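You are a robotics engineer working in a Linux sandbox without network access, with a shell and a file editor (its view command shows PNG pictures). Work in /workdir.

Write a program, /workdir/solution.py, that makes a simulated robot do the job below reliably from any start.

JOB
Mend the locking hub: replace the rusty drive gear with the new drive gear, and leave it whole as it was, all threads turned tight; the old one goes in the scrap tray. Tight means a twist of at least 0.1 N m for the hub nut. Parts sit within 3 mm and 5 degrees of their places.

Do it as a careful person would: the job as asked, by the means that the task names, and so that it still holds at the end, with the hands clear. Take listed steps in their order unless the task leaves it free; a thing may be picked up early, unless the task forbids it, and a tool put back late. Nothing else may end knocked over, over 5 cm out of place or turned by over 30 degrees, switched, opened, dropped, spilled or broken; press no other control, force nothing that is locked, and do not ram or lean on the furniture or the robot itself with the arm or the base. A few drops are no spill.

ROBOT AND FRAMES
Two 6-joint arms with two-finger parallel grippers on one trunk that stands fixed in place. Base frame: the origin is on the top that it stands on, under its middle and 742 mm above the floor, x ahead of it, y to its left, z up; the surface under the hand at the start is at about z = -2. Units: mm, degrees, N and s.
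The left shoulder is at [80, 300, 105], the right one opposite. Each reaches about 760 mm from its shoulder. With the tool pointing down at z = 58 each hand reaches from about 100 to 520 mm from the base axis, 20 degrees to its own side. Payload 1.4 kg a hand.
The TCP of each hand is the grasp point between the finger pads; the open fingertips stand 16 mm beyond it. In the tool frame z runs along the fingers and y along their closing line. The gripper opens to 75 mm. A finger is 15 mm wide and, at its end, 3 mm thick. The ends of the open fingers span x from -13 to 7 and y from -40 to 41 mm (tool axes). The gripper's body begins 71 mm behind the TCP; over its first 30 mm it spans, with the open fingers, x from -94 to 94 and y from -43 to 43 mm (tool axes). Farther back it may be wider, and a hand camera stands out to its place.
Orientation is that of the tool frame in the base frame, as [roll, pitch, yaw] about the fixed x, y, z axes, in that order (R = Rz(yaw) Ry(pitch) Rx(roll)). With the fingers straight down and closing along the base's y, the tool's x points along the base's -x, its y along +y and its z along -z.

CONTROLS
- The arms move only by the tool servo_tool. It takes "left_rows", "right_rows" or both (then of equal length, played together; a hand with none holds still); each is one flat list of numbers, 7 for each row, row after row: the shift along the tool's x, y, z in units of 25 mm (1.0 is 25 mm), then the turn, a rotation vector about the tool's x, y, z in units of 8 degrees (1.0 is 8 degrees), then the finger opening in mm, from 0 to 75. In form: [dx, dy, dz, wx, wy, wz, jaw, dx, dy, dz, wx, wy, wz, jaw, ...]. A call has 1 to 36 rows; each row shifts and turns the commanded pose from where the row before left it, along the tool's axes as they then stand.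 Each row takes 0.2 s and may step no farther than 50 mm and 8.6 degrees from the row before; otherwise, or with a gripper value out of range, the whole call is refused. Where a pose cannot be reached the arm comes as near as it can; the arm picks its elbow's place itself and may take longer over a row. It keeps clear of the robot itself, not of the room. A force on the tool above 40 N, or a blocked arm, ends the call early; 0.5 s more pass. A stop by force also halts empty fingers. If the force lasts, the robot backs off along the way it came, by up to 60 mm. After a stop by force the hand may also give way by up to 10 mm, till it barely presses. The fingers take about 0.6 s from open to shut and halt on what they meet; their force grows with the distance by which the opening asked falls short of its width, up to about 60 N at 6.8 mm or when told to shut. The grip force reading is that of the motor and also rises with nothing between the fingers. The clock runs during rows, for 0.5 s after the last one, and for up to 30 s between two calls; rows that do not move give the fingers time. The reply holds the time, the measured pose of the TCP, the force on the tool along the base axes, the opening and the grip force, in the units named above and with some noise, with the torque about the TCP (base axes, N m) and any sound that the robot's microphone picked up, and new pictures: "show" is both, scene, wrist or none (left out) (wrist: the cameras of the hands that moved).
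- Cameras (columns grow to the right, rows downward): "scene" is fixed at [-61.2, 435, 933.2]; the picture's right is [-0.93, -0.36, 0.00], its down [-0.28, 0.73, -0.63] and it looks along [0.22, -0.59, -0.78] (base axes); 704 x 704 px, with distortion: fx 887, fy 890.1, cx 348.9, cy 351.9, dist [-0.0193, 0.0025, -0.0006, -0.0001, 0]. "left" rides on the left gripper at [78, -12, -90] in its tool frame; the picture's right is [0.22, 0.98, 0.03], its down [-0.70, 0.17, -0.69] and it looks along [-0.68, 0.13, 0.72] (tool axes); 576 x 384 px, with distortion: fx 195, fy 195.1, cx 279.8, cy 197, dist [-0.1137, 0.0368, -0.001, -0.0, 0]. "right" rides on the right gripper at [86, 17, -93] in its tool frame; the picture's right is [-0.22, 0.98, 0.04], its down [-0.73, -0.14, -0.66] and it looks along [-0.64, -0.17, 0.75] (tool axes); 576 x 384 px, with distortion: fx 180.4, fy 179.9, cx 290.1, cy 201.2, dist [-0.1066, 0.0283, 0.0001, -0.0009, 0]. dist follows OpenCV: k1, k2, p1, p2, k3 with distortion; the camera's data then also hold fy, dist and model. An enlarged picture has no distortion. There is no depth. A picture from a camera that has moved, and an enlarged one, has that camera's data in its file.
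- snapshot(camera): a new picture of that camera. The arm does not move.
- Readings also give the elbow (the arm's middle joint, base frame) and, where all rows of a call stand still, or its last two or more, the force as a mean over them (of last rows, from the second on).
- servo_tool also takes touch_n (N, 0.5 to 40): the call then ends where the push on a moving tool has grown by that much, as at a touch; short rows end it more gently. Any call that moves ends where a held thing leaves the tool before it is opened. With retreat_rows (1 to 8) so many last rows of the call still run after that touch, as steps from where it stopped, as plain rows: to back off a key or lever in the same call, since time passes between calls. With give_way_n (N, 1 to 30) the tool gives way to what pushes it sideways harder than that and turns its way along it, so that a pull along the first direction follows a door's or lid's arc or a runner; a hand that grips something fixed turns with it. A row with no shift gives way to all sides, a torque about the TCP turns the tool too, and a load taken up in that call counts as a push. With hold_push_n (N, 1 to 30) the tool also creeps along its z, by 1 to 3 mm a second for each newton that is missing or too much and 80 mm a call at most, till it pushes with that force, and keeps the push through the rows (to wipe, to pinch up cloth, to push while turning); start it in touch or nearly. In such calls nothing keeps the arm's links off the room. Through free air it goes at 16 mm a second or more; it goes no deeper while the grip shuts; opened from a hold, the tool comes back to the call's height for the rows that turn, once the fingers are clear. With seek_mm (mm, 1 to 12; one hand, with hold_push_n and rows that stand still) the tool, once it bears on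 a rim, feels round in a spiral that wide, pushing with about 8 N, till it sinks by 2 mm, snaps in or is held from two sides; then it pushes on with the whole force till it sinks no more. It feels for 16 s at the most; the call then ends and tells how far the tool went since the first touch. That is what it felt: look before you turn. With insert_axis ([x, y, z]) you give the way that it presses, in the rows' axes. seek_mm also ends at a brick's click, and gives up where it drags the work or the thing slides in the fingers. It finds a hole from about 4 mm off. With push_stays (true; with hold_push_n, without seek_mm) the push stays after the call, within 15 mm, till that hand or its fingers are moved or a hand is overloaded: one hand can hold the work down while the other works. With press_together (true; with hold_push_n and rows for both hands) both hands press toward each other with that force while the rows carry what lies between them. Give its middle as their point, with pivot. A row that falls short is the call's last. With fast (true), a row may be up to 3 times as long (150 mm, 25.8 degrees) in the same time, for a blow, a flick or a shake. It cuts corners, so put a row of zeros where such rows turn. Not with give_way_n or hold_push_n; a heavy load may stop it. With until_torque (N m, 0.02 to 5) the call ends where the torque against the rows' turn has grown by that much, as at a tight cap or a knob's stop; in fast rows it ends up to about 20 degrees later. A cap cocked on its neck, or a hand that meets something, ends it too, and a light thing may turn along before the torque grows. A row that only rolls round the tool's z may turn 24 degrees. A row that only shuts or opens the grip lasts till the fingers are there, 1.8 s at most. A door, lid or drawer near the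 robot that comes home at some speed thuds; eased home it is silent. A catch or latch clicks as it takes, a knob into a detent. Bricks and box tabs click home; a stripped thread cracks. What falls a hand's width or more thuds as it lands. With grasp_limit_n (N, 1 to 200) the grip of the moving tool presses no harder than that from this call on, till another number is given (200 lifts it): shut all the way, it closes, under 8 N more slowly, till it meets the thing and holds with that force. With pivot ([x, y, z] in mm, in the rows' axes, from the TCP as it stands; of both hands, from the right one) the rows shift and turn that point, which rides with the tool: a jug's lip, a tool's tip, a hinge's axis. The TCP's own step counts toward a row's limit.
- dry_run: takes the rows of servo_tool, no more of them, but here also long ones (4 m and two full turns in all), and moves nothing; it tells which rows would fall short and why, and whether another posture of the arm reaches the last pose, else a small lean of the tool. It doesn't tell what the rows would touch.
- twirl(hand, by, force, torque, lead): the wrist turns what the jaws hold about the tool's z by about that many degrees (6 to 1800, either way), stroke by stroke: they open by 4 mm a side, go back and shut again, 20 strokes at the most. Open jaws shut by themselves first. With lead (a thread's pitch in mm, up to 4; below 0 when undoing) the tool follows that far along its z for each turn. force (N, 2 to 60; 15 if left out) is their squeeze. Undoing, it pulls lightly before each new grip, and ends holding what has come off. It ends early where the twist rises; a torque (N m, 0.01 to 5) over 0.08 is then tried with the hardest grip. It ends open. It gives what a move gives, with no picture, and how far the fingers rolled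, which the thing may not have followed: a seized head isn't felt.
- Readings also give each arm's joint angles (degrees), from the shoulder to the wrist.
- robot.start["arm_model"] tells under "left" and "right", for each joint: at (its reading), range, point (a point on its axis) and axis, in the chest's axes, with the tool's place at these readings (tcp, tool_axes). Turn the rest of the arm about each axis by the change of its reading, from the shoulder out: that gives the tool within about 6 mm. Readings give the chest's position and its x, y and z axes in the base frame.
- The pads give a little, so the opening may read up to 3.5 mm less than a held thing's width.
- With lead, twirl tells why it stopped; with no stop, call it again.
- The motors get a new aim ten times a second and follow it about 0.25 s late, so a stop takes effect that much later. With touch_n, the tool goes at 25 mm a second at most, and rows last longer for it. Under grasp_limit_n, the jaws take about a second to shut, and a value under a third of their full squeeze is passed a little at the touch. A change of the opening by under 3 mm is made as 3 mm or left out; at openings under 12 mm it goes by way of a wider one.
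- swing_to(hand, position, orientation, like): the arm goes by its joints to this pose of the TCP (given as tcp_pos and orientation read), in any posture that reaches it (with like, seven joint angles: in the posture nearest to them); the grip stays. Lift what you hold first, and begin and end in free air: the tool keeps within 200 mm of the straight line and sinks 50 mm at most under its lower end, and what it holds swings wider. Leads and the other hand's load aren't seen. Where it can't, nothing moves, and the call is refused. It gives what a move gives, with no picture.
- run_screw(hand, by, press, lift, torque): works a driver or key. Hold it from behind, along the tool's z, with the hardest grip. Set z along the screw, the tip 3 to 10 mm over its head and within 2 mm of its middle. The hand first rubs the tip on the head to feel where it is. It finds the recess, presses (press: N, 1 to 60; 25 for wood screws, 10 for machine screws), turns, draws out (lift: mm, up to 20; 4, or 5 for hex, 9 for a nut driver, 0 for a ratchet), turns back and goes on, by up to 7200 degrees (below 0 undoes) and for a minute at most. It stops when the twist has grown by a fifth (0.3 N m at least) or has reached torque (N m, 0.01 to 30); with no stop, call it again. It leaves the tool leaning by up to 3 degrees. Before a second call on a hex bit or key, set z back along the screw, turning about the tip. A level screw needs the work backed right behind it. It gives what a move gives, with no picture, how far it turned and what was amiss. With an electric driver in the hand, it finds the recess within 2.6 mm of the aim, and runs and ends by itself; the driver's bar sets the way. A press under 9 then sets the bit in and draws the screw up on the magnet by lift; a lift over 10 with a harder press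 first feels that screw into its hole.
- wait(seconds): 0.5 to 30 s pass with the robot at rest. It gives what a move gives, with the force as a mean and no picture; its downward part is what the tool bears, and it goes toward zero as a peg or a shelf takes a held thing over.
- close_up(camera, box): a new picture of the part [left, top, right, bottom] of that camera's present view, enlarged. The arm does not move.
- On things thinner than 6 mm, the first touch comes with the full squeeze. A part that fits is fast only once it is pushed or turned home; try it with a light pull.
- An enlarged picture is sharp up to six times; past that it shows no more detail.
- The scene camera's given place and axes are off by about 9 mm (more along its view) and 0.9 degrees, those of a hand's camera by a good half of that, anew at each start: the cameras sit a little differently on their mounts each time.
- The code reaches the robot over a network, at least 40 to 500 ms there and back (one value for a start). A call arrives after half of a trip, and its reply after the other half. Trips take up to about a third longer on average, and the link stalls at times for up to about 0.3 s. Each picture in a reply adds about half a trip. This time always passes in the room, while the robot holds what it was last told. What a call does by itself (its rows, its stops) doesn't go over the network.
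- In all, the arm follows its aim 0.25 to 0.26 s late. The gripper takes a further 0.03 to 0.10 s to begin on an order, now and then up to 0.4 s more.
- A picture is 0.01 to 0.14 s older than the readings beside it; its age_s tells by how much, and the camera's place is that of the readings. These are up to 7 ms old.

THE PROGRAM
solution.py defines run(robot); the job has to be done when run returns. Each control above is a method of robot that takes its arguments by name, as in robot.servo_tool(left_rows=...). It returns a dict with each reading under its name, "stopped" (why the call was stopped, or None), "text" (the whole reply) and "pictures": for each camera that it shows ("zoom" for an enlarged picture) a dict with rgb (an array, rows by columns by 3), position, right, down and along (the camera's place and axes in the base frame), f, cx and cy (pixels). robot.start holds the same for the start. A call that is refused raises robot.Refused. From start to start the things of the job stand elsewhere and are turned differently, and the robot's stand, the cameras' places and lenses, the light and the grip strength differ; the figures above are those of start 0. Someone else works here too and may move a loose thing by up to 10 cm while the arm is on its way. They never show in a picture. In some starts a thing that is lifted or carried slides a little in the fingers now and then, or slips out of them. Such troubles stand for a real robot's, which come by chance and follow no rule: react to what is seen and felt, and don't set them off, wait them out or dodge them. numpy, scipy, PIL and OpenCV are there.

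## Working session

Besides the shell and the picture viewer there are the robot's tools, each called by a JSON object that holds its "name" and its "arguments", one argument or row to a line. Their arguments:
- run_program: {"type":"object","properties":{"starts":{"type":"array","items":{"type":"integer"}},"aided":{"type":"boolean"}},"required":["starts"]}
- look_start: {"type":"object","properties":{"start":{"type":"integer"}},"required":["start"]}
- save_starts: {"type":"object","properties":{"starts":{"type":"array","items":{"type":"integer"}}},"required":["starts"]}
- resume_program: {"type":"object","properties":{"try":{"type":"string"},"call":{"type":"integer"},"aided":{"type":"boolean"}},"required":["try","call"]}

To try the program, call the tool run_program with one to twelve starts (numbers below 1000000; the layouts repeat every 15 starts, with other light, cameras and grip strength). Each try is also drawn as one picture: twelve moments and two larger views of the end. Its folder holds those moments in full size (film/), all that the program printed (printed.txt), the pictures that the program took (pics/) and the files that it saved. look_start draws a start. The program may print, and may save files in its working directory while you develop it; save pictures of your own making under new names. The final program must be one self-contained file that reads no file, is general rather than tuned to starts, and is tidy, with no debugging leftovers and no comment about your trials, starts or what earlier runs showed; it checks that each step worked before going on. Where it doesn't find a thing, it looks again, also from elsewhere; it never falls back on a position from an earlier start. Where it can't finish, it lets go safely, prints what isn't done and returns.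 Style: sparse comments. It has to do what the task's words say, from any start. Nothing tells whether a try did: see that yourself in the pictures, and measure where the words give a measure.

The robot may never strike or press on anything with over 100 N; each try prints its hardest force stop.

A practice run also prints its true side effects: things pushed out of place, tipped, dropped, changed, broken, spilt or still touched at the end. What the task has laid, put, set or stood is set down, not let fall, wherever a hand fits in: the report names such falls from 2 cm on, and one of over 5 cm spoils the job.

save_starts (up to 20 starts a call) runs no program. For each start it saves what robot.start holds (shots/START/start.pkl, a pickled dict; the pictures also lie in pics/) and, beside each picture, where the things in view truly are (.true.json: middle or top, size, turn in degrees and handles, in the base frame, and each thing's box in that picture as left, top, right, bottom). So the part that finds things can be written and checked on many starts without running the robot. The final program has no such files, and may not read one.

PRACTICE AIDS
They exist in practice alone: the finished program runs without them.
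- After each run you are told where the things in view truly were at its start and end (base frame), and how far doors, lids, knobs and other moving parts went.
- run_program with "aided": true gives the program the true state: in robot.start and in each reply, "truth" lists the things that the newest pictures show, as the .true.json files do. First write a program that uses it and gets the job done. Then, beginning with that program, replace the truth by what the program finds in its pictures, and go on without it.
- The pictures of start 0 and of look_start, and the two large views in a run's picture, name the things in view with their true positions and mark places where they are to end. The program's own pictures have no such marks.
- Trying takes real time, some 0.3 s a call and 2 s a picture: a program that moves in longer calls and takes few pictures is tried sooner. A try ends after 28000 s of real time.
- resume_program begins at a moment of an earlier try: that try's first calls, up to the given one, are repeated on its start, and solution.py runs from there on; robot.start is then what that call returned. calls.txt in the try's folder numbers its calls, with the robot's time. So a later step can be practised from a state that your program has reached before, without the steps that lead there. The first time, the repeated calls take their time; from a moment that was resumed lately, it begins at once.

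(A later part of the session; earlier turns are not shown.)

View /workdir/dev/t.png

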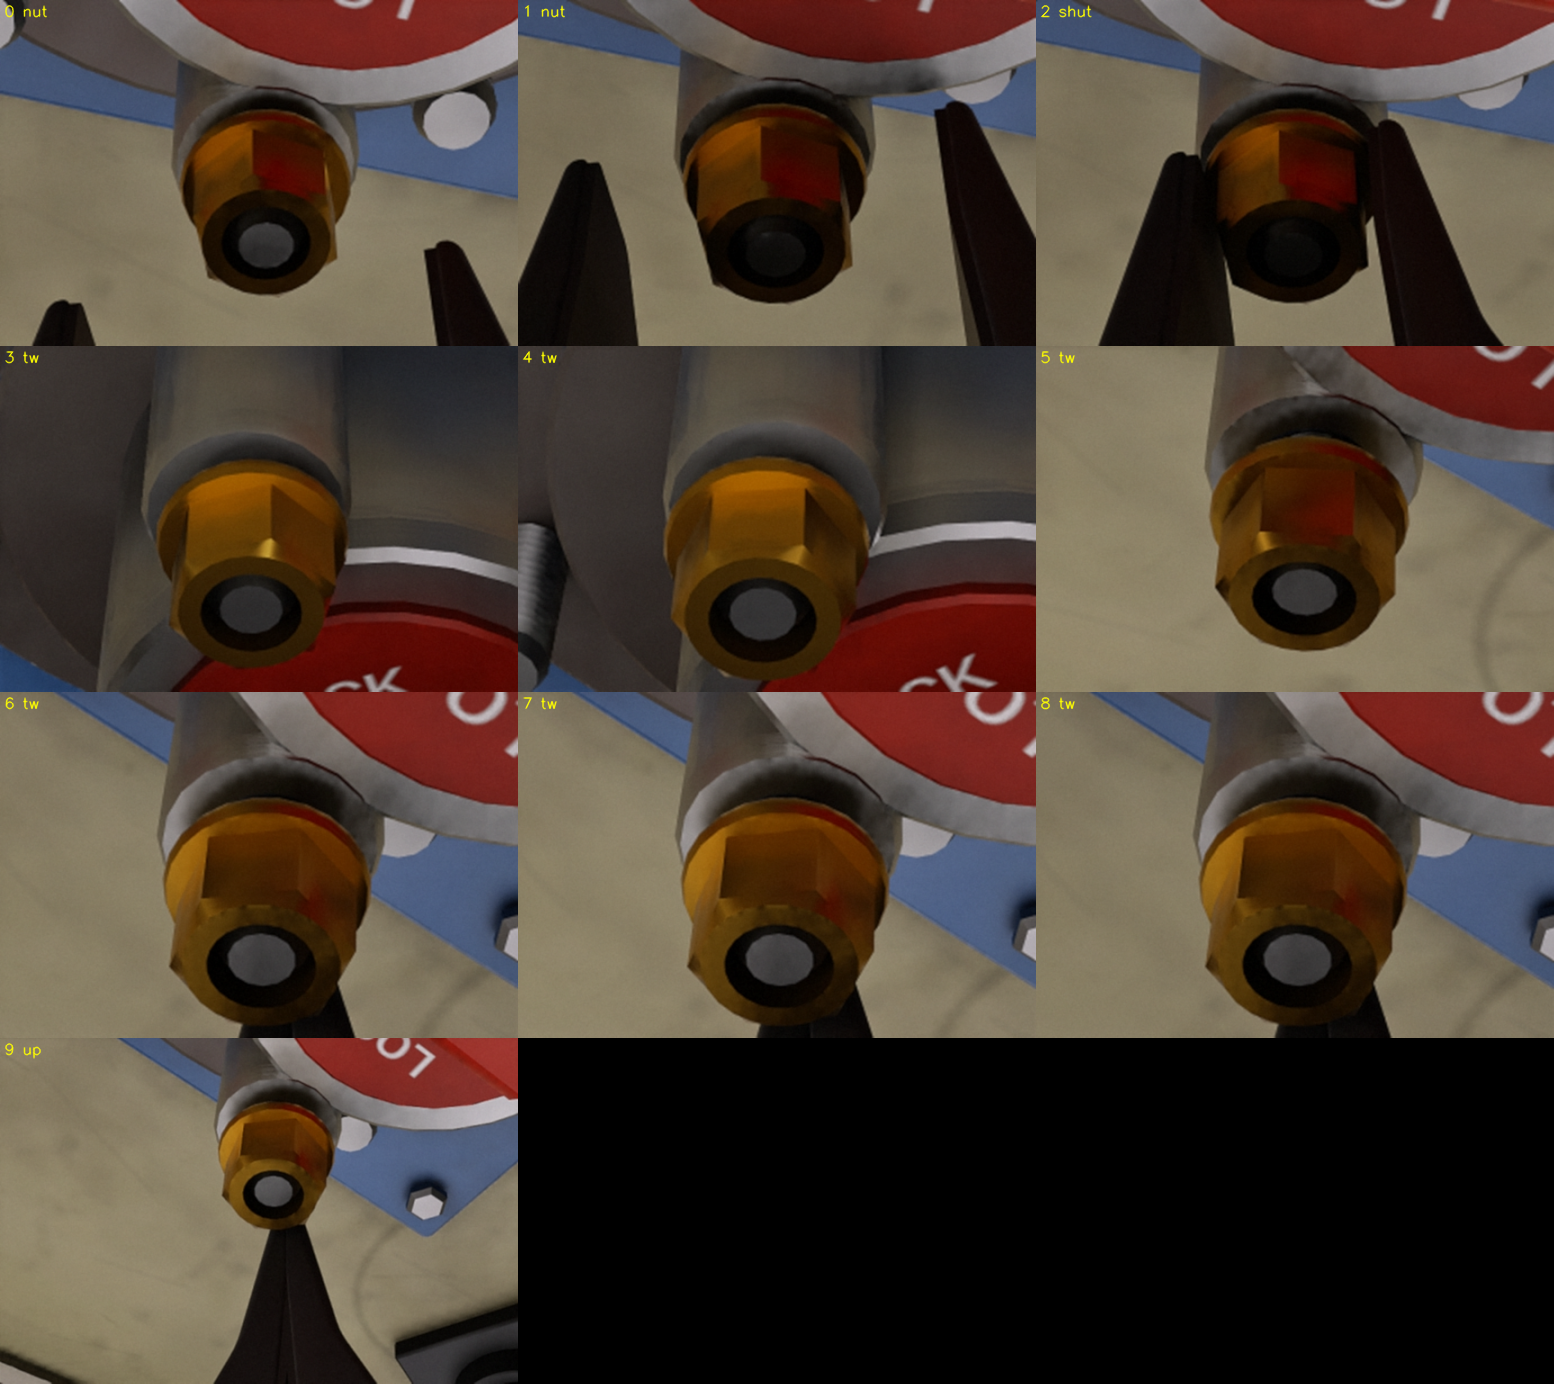

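```bash
cd /workdir/dev && ls -la . src && cat src/a_vision.py
```

```text
.:
total 9708
drwxr-xr-x 3 agent agent    4096 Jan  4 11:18 .
drwxr-xr-x 7 agent agent    4096 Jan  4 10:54 ..
-rw-r--r-- 1 agent agent    1656 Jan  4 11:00 base0.py
-rw-r--r-- 1 agent agent    1339 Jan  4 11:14 devlog.py
-rw-r--r-- 1 agent agent    4026 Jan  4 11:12 dv.py
-rw-r--r-- 1 agent agent    2607 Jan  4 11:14 exp1.py
-rw-r--r-- 1 agent agent     866 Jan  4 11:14 exp1b.py
-rw-r--r-- 1 agent agent    2585 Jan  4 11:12 fing.pkl
-rw-r--r-- 1 agent agent    1875 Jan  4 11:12 fitfing.py
-rw-r--r-- 1 agent agent    5719 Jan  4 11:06 fithub.py
-rw-r--r-- 1 agent agent    2137 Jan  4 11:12 fithub2.py
-rw-r--r-- 1 agent agent    1493 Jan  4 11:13 fitkin.py
-rw-r--r-- 1 agent agent  211436 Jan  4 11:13 hub2.pkl
-rw-r--r-- 1 agent agent  308657 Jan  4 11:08 hubfit.pkl
-rw-r--r-- 1 agent agent    2108 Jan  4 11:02 kin.py
-rw-r--r-- 1 agent agent 3075310 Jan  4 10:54 m0.png
-rw-r--r-- 1 agent agent 3099250 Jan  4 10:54 m1.png
-rw-r--r-- 1 agent agent    1038 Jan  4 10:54 mont.py
-rw-r--r-- 1 agent agent     490 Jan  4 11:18 sk.py
drwxr-xr-x 2 agent agent    4096 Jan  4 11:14 src
-rw-r--r-- 1 agent agent 2047863 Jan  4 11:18 t.png
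-rw-r--r-- 1 agent agent    1139 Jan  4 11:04 t1.py
-rw-r--r-- 1 agent agent 1092237 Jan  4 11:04 t2.png
-rw-r--r-- 1 agent agent     674 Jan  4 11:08 t2.py
-rw-r--r-- 1 agent agent    1138 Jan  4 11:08 t3.py
-rw-r--r-- 1 agent agent     365 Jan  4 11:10 t4.py
-rw-r--r-- 1 agent agent     643 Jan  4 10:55 tile.py
-rw-r--r-- 1 agent agent    5177 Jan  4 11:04 vis.py

src:
total 32
drwxr-xr-x 2 agent agent  4096 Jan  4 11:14 .
drwxr-xr-x 3 agent agent  4096 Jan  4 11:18 ..
-rw-r--r-- 1 agent agent 10941 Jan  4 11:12 a_vision.py
-rw-r--r-- 1 agent agent  2448 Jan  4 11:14 b_models.py
-rw-r--r-- 1 agent agent  6524 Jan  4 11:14 c_arm.py
"""Mends the locking hub: swaps the rusty drive gear for the new one and closes the hub again.

The arms read their own pose only roughly, so all fine work is steered by edge models of the
hub, its parts and the fingers, which are fitted to enlarged pictures of the hand cameras.
Lengths are in mm and angles in degrees; poses are 4x4 matrices.
"""
import cv2
import numpy as np
from numpy.linalg import inv, norm
from scipy.optimize import least_squares
from scipy.spatial.transform import Rotation

RNG = np.random.default_rng(0)


# ---------------------------------------------------------------- geometry

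def frame(p=(0, 0, 0), w=(0, 0, 0)):
    T = np.eye(4)
    T[:3, :3] = cv2.Rodrigues(np.radians(np.asarray(w, float)))[0]
    T[:3, 3] = p
    return T


def step(x):
    return frame(x[:3], x[3:6])


def gap(A, B):
    """Shift and turn that lead from pose A to pose B, in A's axes."""
    D = inv(A) @ B
    return np.r_[D[:3, 3], Rotation.from_matrix(D[:3, :3]).as_rotvec(degrees=True)]


def apply(T, P):
    return np.asarray(P, float) @ T[:3, :3].T + T[:3, 3]


def raised(T, dz):
    return frame((0, 0, dz)) @ T


def spin(angle):
    return frame(w=(0, 0, angle))


def polar(r, angle):
    return r * np.array([np.cos(np.radians(angle)), np.sin(np.radians(angle))])


def bearing(v):
    return np.degrees(np.arctan2(v[1], v[0]))


def wrap(angle, period=360):
    return (angle + period / 2) % period - period / 2


def tilt(T):
    return np.degrees(np.arccos(np.clip(T[2, 2], -1, 1)))


# ---------------------------------------------------------------- pictures

ANY, BLUE, RED, GOLD, DARK, BRIGHT = range(6)


def tones(rgb):
    r, g, b = np.moveaxis(rgb, -1, 0)
    light = np.log(r + g + b + 40) / 3
    return np.stack([0 * r, (.7 * b + .3 * g - r) / (b + r + 20), (r - g) / (r + g + 20),
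                     (.6 * g + .4 * r - b) / (.6 * g + .4 * r + b + 20), -light, light], -1)


class View:
    def __init__(self, pic):
        self.rgb = np.ascontiguousarray(pic["rgb"])
        self.img = cv2.GaussianBlur(self.rgb.astype(np.float32), (0, 0), 0.7)
        self.size = np.array(self.rgb.shape[1::-1])
        self.f = np.array([pic["f"], pic.get("fy", pic["f"])])
        self.c = np.array([pic["cx"], pic["cy"]])
        self.dist = np.array(pic.get("dist", np.zeros(5)), float)
        self.told = frame(pic["position"])
        axes = np.array([pic["right"], pic["down"], pic["along"]]).T
        self.told[:3, :3] = Rotation.from_matrix(axes).as_matrix()
        self.open = np.ones(self.rgb.shape[:2], np.uint8)

    def project(self, P):
        z = np.maximum(P[..., 2], 1e-3)
        x, y = P[..., 0] / z, P[..., 1] / z
        k1, k2, p1, p2 = self.dist[:4]
        r2 = np.minimum(x * x + y * y, 9)
        g = 1 + k1 * r2 + k2 * r2 * r2 + 2 * p1 * np.clip(y, -3, 3) + 2 * p2 * np.clip(x, -3, 3)
        return np.stack([x * g + p2 * r2, y * g + p1 * r2], -1) * self.f + self.c

    def sample(self, uv, img=None):
        m = np.clip(uv, -1e4, 1e4).astype(np.float32)
        return cv2.remap(self.img if img is None else img, m[..., 0], m[..., 1],
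                         cv2.INTER_LINEAR, borderMode=cv2.BORDER_REPLICATE)

    def shows(self, uv):
        inside = ((uv > 3) & (uv < self.size - 4)).all(-1)
        at = np.clip(uv, 0, self.size - 1).round().astype(int)
        return inside & (self.open[at[..., 1], at[..., 0]] > 0)

    def cover(self, P, margin=4):
        """Marks the hull of these points (camera frame) as hiding what lies behind it."""
        hull = cv2.convexHull(np.clip(self.project(P), -8000, 8000).astype(np.int32))
        cv2.fillConvexPoly(self.open, hull, 0)
        cv2.polylines(self.open, [hull], True, 0, 2 * margin)

    def normals(self, T, E):
        P = apply(T, E[:, :3])
        uv = self.project(P)
        t = self.project(P + .05 * E[:, 3:6] @ T[:3, :3].T) - uv
        t /= norm(t, axis=1, keepdims=True) + 1e-12
        return uv, np.c_[t[:, 1], -t[:, 0]]

    def edges(self, uv, n, tone, reach):
        """For each half pixel of each search line: the nearest edge's offset and its worth."""
        o = np.arange(-reach - 2.5, reach + 2.6, .5)
        line = uv[:, None] + o[None, :, None] * n[:, None]
        t = np.c_[-n[:, 1], n[:, 0]][:, None]
        c = sum(self.sample(line + k * t) for k in (-1.3, 0, 1.3)) / 3
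        g = norm(c[:, 6:-2] - c[:, 2:-6], axis=2)
        before, here, after = g[:, :-2], g[:, 1:-1], g[:, 2:]
        contrast = here / np.sqrt(c[:, 5:-5].mean(2) + 30)
        worth = contrast ** 2 / (contrast ** 2 + 1.5)
        hue = np.take_along_axis(tones(c), tone[:, None, None], 2)[..., 0]
        agrees = np.clip((hue[:, 10:] - hue[:, :-10]) / .1, 0, 1)
        worth *= np.where(tone[:, None] == ANY, 1, agrees) * ((here >= before) & (here > after))
        worth *= self.shows(line[:, 5:-5]) & (worth > .2)
        place = o[5:-5] + np.clip(.25 * (before - after) / np.minimum(before - 2 * here + after, -1e-6), -.5, .5)
        k = np.arange(worth.shape[1])
        low = np.maximum.accumulate(np.where(worth > 0, k, -9999), 1)
        high = np.minimum.accumulate(np.where(worth > 0, k, 9999)[:, ::-1], 1)[:, ::-1]
        near = np.clip(np.where(k - low < high - k, low, high), 0, k[-1])
        return np.take_along_axis(place, near, 1), np.take_along_axis(worth, near, 1)


class Fit:
    """A fitted pose, the share of the model's edges that were found, and its information matrix."""

    def __init__(self, pose, share=0., info=np.zeros((6, 6)), count=0):
        self.pose, self.share, self.info, self.count = pose, share, info, count


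def search_lines(shots, T, spread):
    lines = []
    for view, camera, model in shots:
        M = inv(camera) @ T
        E = model(inv(M)[:3, 3])
        uv, n = view.normals(M, E)
        seen = view.shows(uv)
        if seen.any():
            E, uv, n = E[seen], uv[seen], n[seen]
            J = np.stack([((view.project(apply(M @ step(d), E[:, :3])) - uv) * n).sum(1)
                          for d in 1e-3 * np.eye(6)], 1) * 1e3
            lines.append((view, E, uv, n, J))
    if sum(len(line[1]) for line in lines) < 12:
        return None
    J = np.vstack([line[4] for line in lines])
    reach = int(np.clip(3 * np.percentile(norm(J @ spread, axis=1), 90), 5, 70))
    found = [view.edges(uv, n, E[:, 7].astype(int), reach) for view, E, uv, n, _ in lines]
    place, worth = (np.vstack(x) for x in zip(*found))
    return J, place, worth, np.concatenate([line[1][:, 6] for line in lines]), reach


def align(shots, guess, doubt, tries=60):
    """Fits an object's pose to shots (view, camera pose, edge model).

    doubt is how far the guess may be off along and about each of the object's axes. Many starting
    poses each settle on the edges nearest to them, and the one that explains most edges wins.
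    """
    doubt = np.asarray(doubt, float)
    T = guess
    for width, count in ((1, tries), (.4, tries // 2), (.15, tries // 3), (0, 1)):
        lines = search_lines(shots, T, np.diag(doubt * width))
        if lines is None:
            return Fit(guess)
        J, place, worth, weight, reach = lines
        rows, JJ = np.arange(len(J)), (J[:, :, None] * J[:, None]).reshape(len(J), 36)
        home = gap(T, guess)
        scale = width * np.linspace(0, 1.3, max(count, 1))[:, None]
        X = RNG.normal(size=(len(scale), 6)) * doubt * scale
        blur = np.maximum(1, width * np.median(norm(J * doubt, axis=1)) * RNG.uniform(.1, .8, scale.shape))
        for cooled in np.r_[np.linspace(0, 1, 8), 1, 1]:
            sigma = blur ** (1 - cooled) * .8 ** cooled
            at = X @ J.T
            k = np.clip(np.round(2 * (at + reach)).astype(int), 0, 4 * reach)
            target, value = place[rows, k], worth[rows, k] * weight
            w = value / (1 + ((target - at) / sigma) ** 2) ** 2 / sigma ** 2
            info = (w @ JJ).reshape(-1, 6, 6)
            X = np.linalg.solve(info + np.diag(doubt ** -2), ((w * target) @ J + home / doubt ** 2)[..., None])[..., 0]
        support = (value * np.exp(-.5 * ((target - X @ J.T) / .8) ** 2)).sum(1)
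        best = np.argmax(support - .5 * (((X - home) / doubt) ** 2).sum(1))
        T = T @ step(X[best])
    return Fit(T, support[best] / weight.sum(), info[best], len(J))


# ---------------------------------------------------------------- edge models
# An edge sample is a point, its tangent, a weight and the tone on its inner (left) side.

def stroke(points, n):
    """n samples on each leg of a polyline."""
    V = np.asarray(points, float)
    legs = np.diff(V, axis=0)
    P = V[:-1, None] + legs[:, None] * ((np.arange(n) + .5) / n)[:, None]
    return np.c_[P.reshape(-1, 3), np.repeat(legs / norm(legs, axis=1, keepdims=True), n, 0)]


def ring(r, z, n, c=(0, 0)):
    a = (np.arange(n) + .5) * 2 * np.pi / n
    return np.c_[c[0] + r * np.cos(a), c[1] + r * np.sin(a), 0 * a + z, -np.sin(a), np.cos(a), 0 * a]


def polygon(r, z, sides, n, c=(0, 0), phase=0):
    """A regular polygon whose sides lie r from its middle."""
    x, y = polar(r / np.cos(np.pi / sides), phase + (np.arange(sides + 1) - .5) * 360 / sides)
    return stroke(np.c_[c[0] + x, c[1] + y, 0 * x + z], n)


def outline(loop, profile, eye):
    """Level parts of the silhouette of a convex stack of loops, given from the bottom up as (r, z)."""
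    E = [loop(r, z) for r, z in profile]
    out = np.c_[E[0][:, 4], -E[0][:, 3]]
    faces = [np.full(len(out), eye[2] < profile[0][1])]
    for i, e in enumerate(E):
        dr, dz = np.subtract(profile[i + 1], profile[i]) if i + 1 < len(E) else (-1, 0)
        d = eye - e[:, :3]
        faces.append((d[:, :2] * out).sum(1) * dz - d[:, 2] * dr > 0)
    return np.vstack([e[faces[i] != faces[i + 1]] for i, e in enumerate(E)])


def flanks(r, z0, z1, n, eye, c=(0, 0)):
    """The two upright silhouette lines of a cylinder."""
    d = eye[:2] - c
    half = np.degrees(np.arccos(min(r / (norm(d) + 1e-9), 1)))
    a, b = c + polar(r, bearing(d) + half), c + polar(r, bearing(d) - half)
    return np.vstack([stroke([[*a, z0], [*a, z1]], n), stroke([[*b, z1], [*b, z0]], n)])


def mark(E, tone=ANY, weight=1.):
    return np.c_[E, np.full(len(E), weight), np.full(len(E), tone)]


def unhidden(parts, eye, posts):
    """Drops the samples that lie behind upright cylinders (x, y, r, z0, z1)."""
    E = np.vstack(parts)
    d = eye - E[:, :3]
    dz = np.where(abs(d[:, 2]) < 1e-6, 1e-6, d[:, 2])
    keep = np.ones(len(E), bool)
    for x, y, r, z0, z1 in posts:
        ta, tb = (z0 - E[:, 2]) / dz, (z1 - E[:, 2]) / dz
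        t0, t1 = np.maximum(np.minimum(ta, tb), 0), np.minimum(np.maximum(ta, tb), 1)
        q = E[:, :2] - (x, y)
        t = np.clip(-(q * d[:, :2]).sum(1) / ((d[:, :2] ** 2).sum(1) + 1e-9), t0, t1)
        keep &= (t1 <= t0) | (norm(q + t[:, None] * d[:, :2], axis=1) >= r)
    return E[keep]


def scaled(model, s, **options):
    return lambda eye: model(eye / s, **options) * [s, s, s, 1, 1, 1, 1, 1]
```

```bash
cd /workdir/dev && cat src/b_models.py src/c_arm.py
```

```text
# Sizes of the hub and its parts at scale 1. Each frame has its origin under the thing's middle.
STUD_CIRCLE, STUD_TOP, STUD_ANGLES = 37., 117.2, (0, 120, 240)
BODY_TOP, CAP_TOP = 54., 104.
BACKWARDS = [1, 1, 1, -1, -1, -1]


def finger_edges(eye, jaw):
    outer = [[5.55, 24.2, -50.9], [5.75, 14, -26.9], [5.6, 7.77, -11.73], [5.62, 3, 15]]
    tip = [[6.38, 2.3, 14.66], [6.38, 1.1, 14.66]]
    back = [[5.6, 0, 15.3], [-5.17, 0, 15.4], [-17.3, 0, 1.9], [-31.1, .96, -13.3], [-44.9, 1.88, -28.6]]
    front = [[5.6, 0, 15.3], [5.6, 0, 2], [5.6, 2.28, -35]]
    parts = []
    for side in (1, -1):
        E = np.vstack([stroke(outer, 10), stroke(tip, 4), stroke(back if side * eye[1] < jaw / 2 else front, 8)])
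        E[:, 1] += jaw / 2
        parts.append(E * [1, side, 1, side, 1, side])
    return mark(np.vstack(parts), DARK)


def finger_hulls(jaw):
    tip = [[6, 0, 15.5], [6, 3, 15.5], [-5.5, 0, 15.5], [6, 8, -12], [6, .5, -12], [-30, .5, -12]]
    root = [[6, 8, -12], [6, .5, -12], [-30, .5, -12], [6, 25, -52], [6, 25, -71], [6, 2, -71], [-80, 2, -71]]
    hulls = [(np.array(h) + [0, jaw / 2, 0]) * [1, side, 1] for h in (tip, root) for side in (1, -1)]
    return hulls + [np.array([[x, y, z] for x in (-80, -10) for y in (-70, 70) for z in (-55, -100)])]


def hub_edges(eye, capped=True, dial=False):
    parts = [mark(outline(lambda r, z: polygon(r, z, 4, 25), [(93.5, 0), (95, 1.4), (95, 4.4), (93.5, 5.9)], eye), BLUE),
             mark(outline(lambda r, z: ring(r, z, 80), [(80.4, 6), (81.9, 7.4), (81.9, 16.5), (80.4, 18)], eye)
                  * BACKWARDS, BLUE),
             mark(ring(48, 52.45, 40), ANY, .5)]
    parts += [mark(polygon(4, 11.7, 6, 1, polar(115.9, a)), BRIGHT) for a in range(45, 360, 90)]
    parts += [mark(ring(4.7, 46.25, 14, polar(68, a)), BRIGHT) for a in range(30, 360, 60)]
    parts += [mark(ring(2.7, STUD_TOP, 16, polar(STUD_CIRCLE, a)), BRIGHT) for a in STUD_ANGLES]
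    posts = [(0, 0, 80, 8, 16), (0, 0, 47, 18, 52.4)] + [(*polar(68, a), 6.5, 18, 44) for a in range(30, 360, 60)]
    if dial:
        parts.append(mark(ring(24, CAP_TOP, 40), RED, .5))
    if capped:
        posts += [(0, 0, 32, 55, 103)] + [(0, y, 7.5, 106, 124) for y in (-12, 0, 12)]
        posts += [(*polar(STUD_CIRCLE, a), 11, 55, 114) for a in STUD_ANGLES]
    else:
        posts += [(0, 0, 24, 55, 100)] + [(*polar(STUD_CIRCLE, a), 5, 55, 114) for a in STUD_ANGLES]
    return unhidden(parts, eye, posts)


# ---------------------------------------------------------------- arms

JOINTS = [0, 1, 3, 4, 5, 6]
FLIP = frame(w=(0, 180, 0))
TIP = 15.5


def hand(p, yaw, lean=0.):
    """A tool pose with the fingers down; the camera then looks along yaw. lean swings the fingers that way."""
    return frame(p, (0, 0, yaw)) @ FLIP @ frame(w=(0, -lean, 0))


def heading(T):
    return bearing(T[:2, 1]) - 90


def about(point, axis, angle):
    return frame(point) @ frame(w=axis * angle) @ frame(-point)


class Arm:
    """One arm with its camera, and a model of where the tool truly is for what the motors read."""

    # Expected size of the joints' offsets, of their sag and of the mounting's shift and turn.
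    SLACK = np.array([.7, 1, 1.2, 2, 2.5, 3.5, .5, .5, .5, 2, 2, 2, .15, .15, .5])

    def __init__(self, robot, side):
        self.robot, self.side = robot, side
        model, chest = robot.start["arm_model"][side], np.array(robot.start["chest position"])
        self.zero, self.limits = np.array(model["at"])[JOINTS], np.array(model["range"])[JOINTS]
        self.points, axes = np.array(model["point"])[JOINTS] + chest, np.array(model["axis"])[JOINTS]
        self.axes = axes / norm(axes, axis=1, keepdims=True)
        self.tool = frame(model["tcp"] + chest)
        self.tool[:3, :3] = Rotation.from_matrix(np.array(model["tool_axes"]).T).as_matrix()
        self.base = self.points[0, :2]
        self.errors, self.rest, self.sightings = np.zeros(len(self.SLACK)), np.eye(4), []
        self.jaw = 75.
        self.take(robot.start)
        self.lens = View(robot.start["pictures"][side])
        self.mount = inv(self.read) @ self.lens.told

    def take(self, reply):
        get = lambda name: np.array(reply[f"{self.side}_{name}"], float)
        self.read = frame(get("tcp_pos"))
        self.read[:3, :3] = Rotation.from_euler("xyz", get("orientation"), degrees=True).as_matrix()
        self.q, self.opening = get("joint angles")[JOINTS], float(get("opening"))
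        self.force = get("mean force" if f"{self.side}_mean force" in reply else "contact_force")
        return reply

    def chain(self, q):
        T, points, axes = np.eye(4), [], []
        for point, axis, angle in zip(self.points, self.axes, q - self.zero):
            points.append(apply(T, point))
            axes.append(T[:3, :3] @ axis)
            T = T @ about(point, axis, angle)
        return T @ self.tool, np.array(points), np.array(axes)

    def joints_for(self, goal):
        """Joint angles that give this read pose, or None where it is out of reach."""
        out = bearing(goal[:2, 3] - self.base)
        q = np.array([out * self.axes[0, 2], 10, 100, 70, 90, wrap(heading(goal) - out) * np.sign(self.axes[5, 2])])
        for _ in range(25):
            T, points, axes = self.chain(q)
            miss = np.r_[goal[:3, 3] - T[:3, 3], 200 * cv2.Rodrigues(goal[:3, :3] @ T[:3, :3].T)[0].ravel()]
            if norm(miss) < .02:
                return q
            J = np.vstack([np.cross(axes, T[:3, 3] - points).T, 200 * axes.T])
            change = np.degrees(np.linalg.solve(J.T @ J + 25 * np.eye(6), J.T @ miss))
            q = q + change / max(1, abs(change).max() / 25)
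        return None

    def truly(self, read, q, errors):
        T, points, axes = self.chain(q)
        levers = np.cross(axes[1:4], (points[5] + points[[2, 3, 5]]) / 2 - points[1:4])[:, 2] / -200
        bent = self.chain(q + errors[:6] + np.r_[0, errors[6:9] * levers, 0, 0])[0]
        return step(errors[9:15]) @ bent @ inv(T) @ read

    @property
    def pose(self):
        return self.truly(self.read, self.q, self.errors) @ self.rest

    @property
    def camera(self):
        return self.pose @ self.mount

    def reading_for(self, goal):
        """The read pose and joint angles that truly put the tool at goal."""
        read, q = goal, None
        for _ in range(3):
            q = self.joints_for(read)
            if q is None:
                break
            read = read @ inv(self.truly(read, q, self.errors) @ self.rest) @ goal
        return read, q

    def play(self, reads, pace=25., still=0, **options):
        """Leads the tool through read poses, by at most pace mm a row."""
        rows, here = [], self.read
        for there in reads:
            d = gap(here, there)
            n = int(np.ceil(max(norm(d[:3]) / pace, norm(d[3:]) / 8, 1e-6)))
            for i in range(n):
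                rows.append([*gap(step(d * i / n), step(d * (i + 1) / n)) / [25, 25, 25, 8, 8, 8], self.jaw])
            here = there
        rows += [[0] * 6 + [self.jaw]] * still
        for i in range(0, len(rows), 36):
            flat = [float(x) for row in rows[i:i + 36] for x in row]
            reply = self.take(self.robot.servo_tool(**{f"{self.side}_rows": flat}, **options))
            if reply["stopped"]:
                break
        return reply

    def move(self, *goals, **options):
        return self.play([self.reading_for(goal)[0] for goal in goals], **options)

    def settle(self, goal, within=.5, tries=8):
        """Creeps up to goal against the joints' friction."""
        for _ in range(tries):
            miss = gap(self.pose, goal)
            if norm(miss[:3]) < within and norm(miss[3:]) < .5 + within / 2:
                return True
            if self.move(goal)["stopped"]:
                break
        return False

    def grip(self, jaw, force=200):
        self.jaw = float(np.clip(jaw, 0, 75))
        return self.play([], still=2, grasp_limit_n=force)

    def zoom(self, points, fingers=True):
        """An enlarged picture that holds these points, or None if they are out of view."""
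        P = apply(inv(self.camera), points)
        uv = self.lens.project(P[P[:, 2] > 10])
        if not len(uv):
            return None
        low, high = np.clip([uv.min(0) - 6, uv.max(0) + 6], 0, self.lens.size)
        if min(high - low) < 16:
            return None
        box = [int(x) for x in (*low, *high)]
        view = View(self.robot.close_up(camera=self.side, box=box)["pictures"]["zoom"])
        for hull in finger_hulls(self.opening) if fingers else ():
            view.cover(apply(inv(self.mount), hull))
        return view

    def finger_shot(self):
        half = self.opening / 2
        corners = [[x, side * y, z] for x, y, z in ((7, half, 18), (7, half + 15, -45)) for side in (1, -1)]
        view = self.zoom(apply(self.pose, corners), fingers=False)
        return view, inv(self.read) @ view.told, lambda eye: finger_edges(eye, 2 * half)
```

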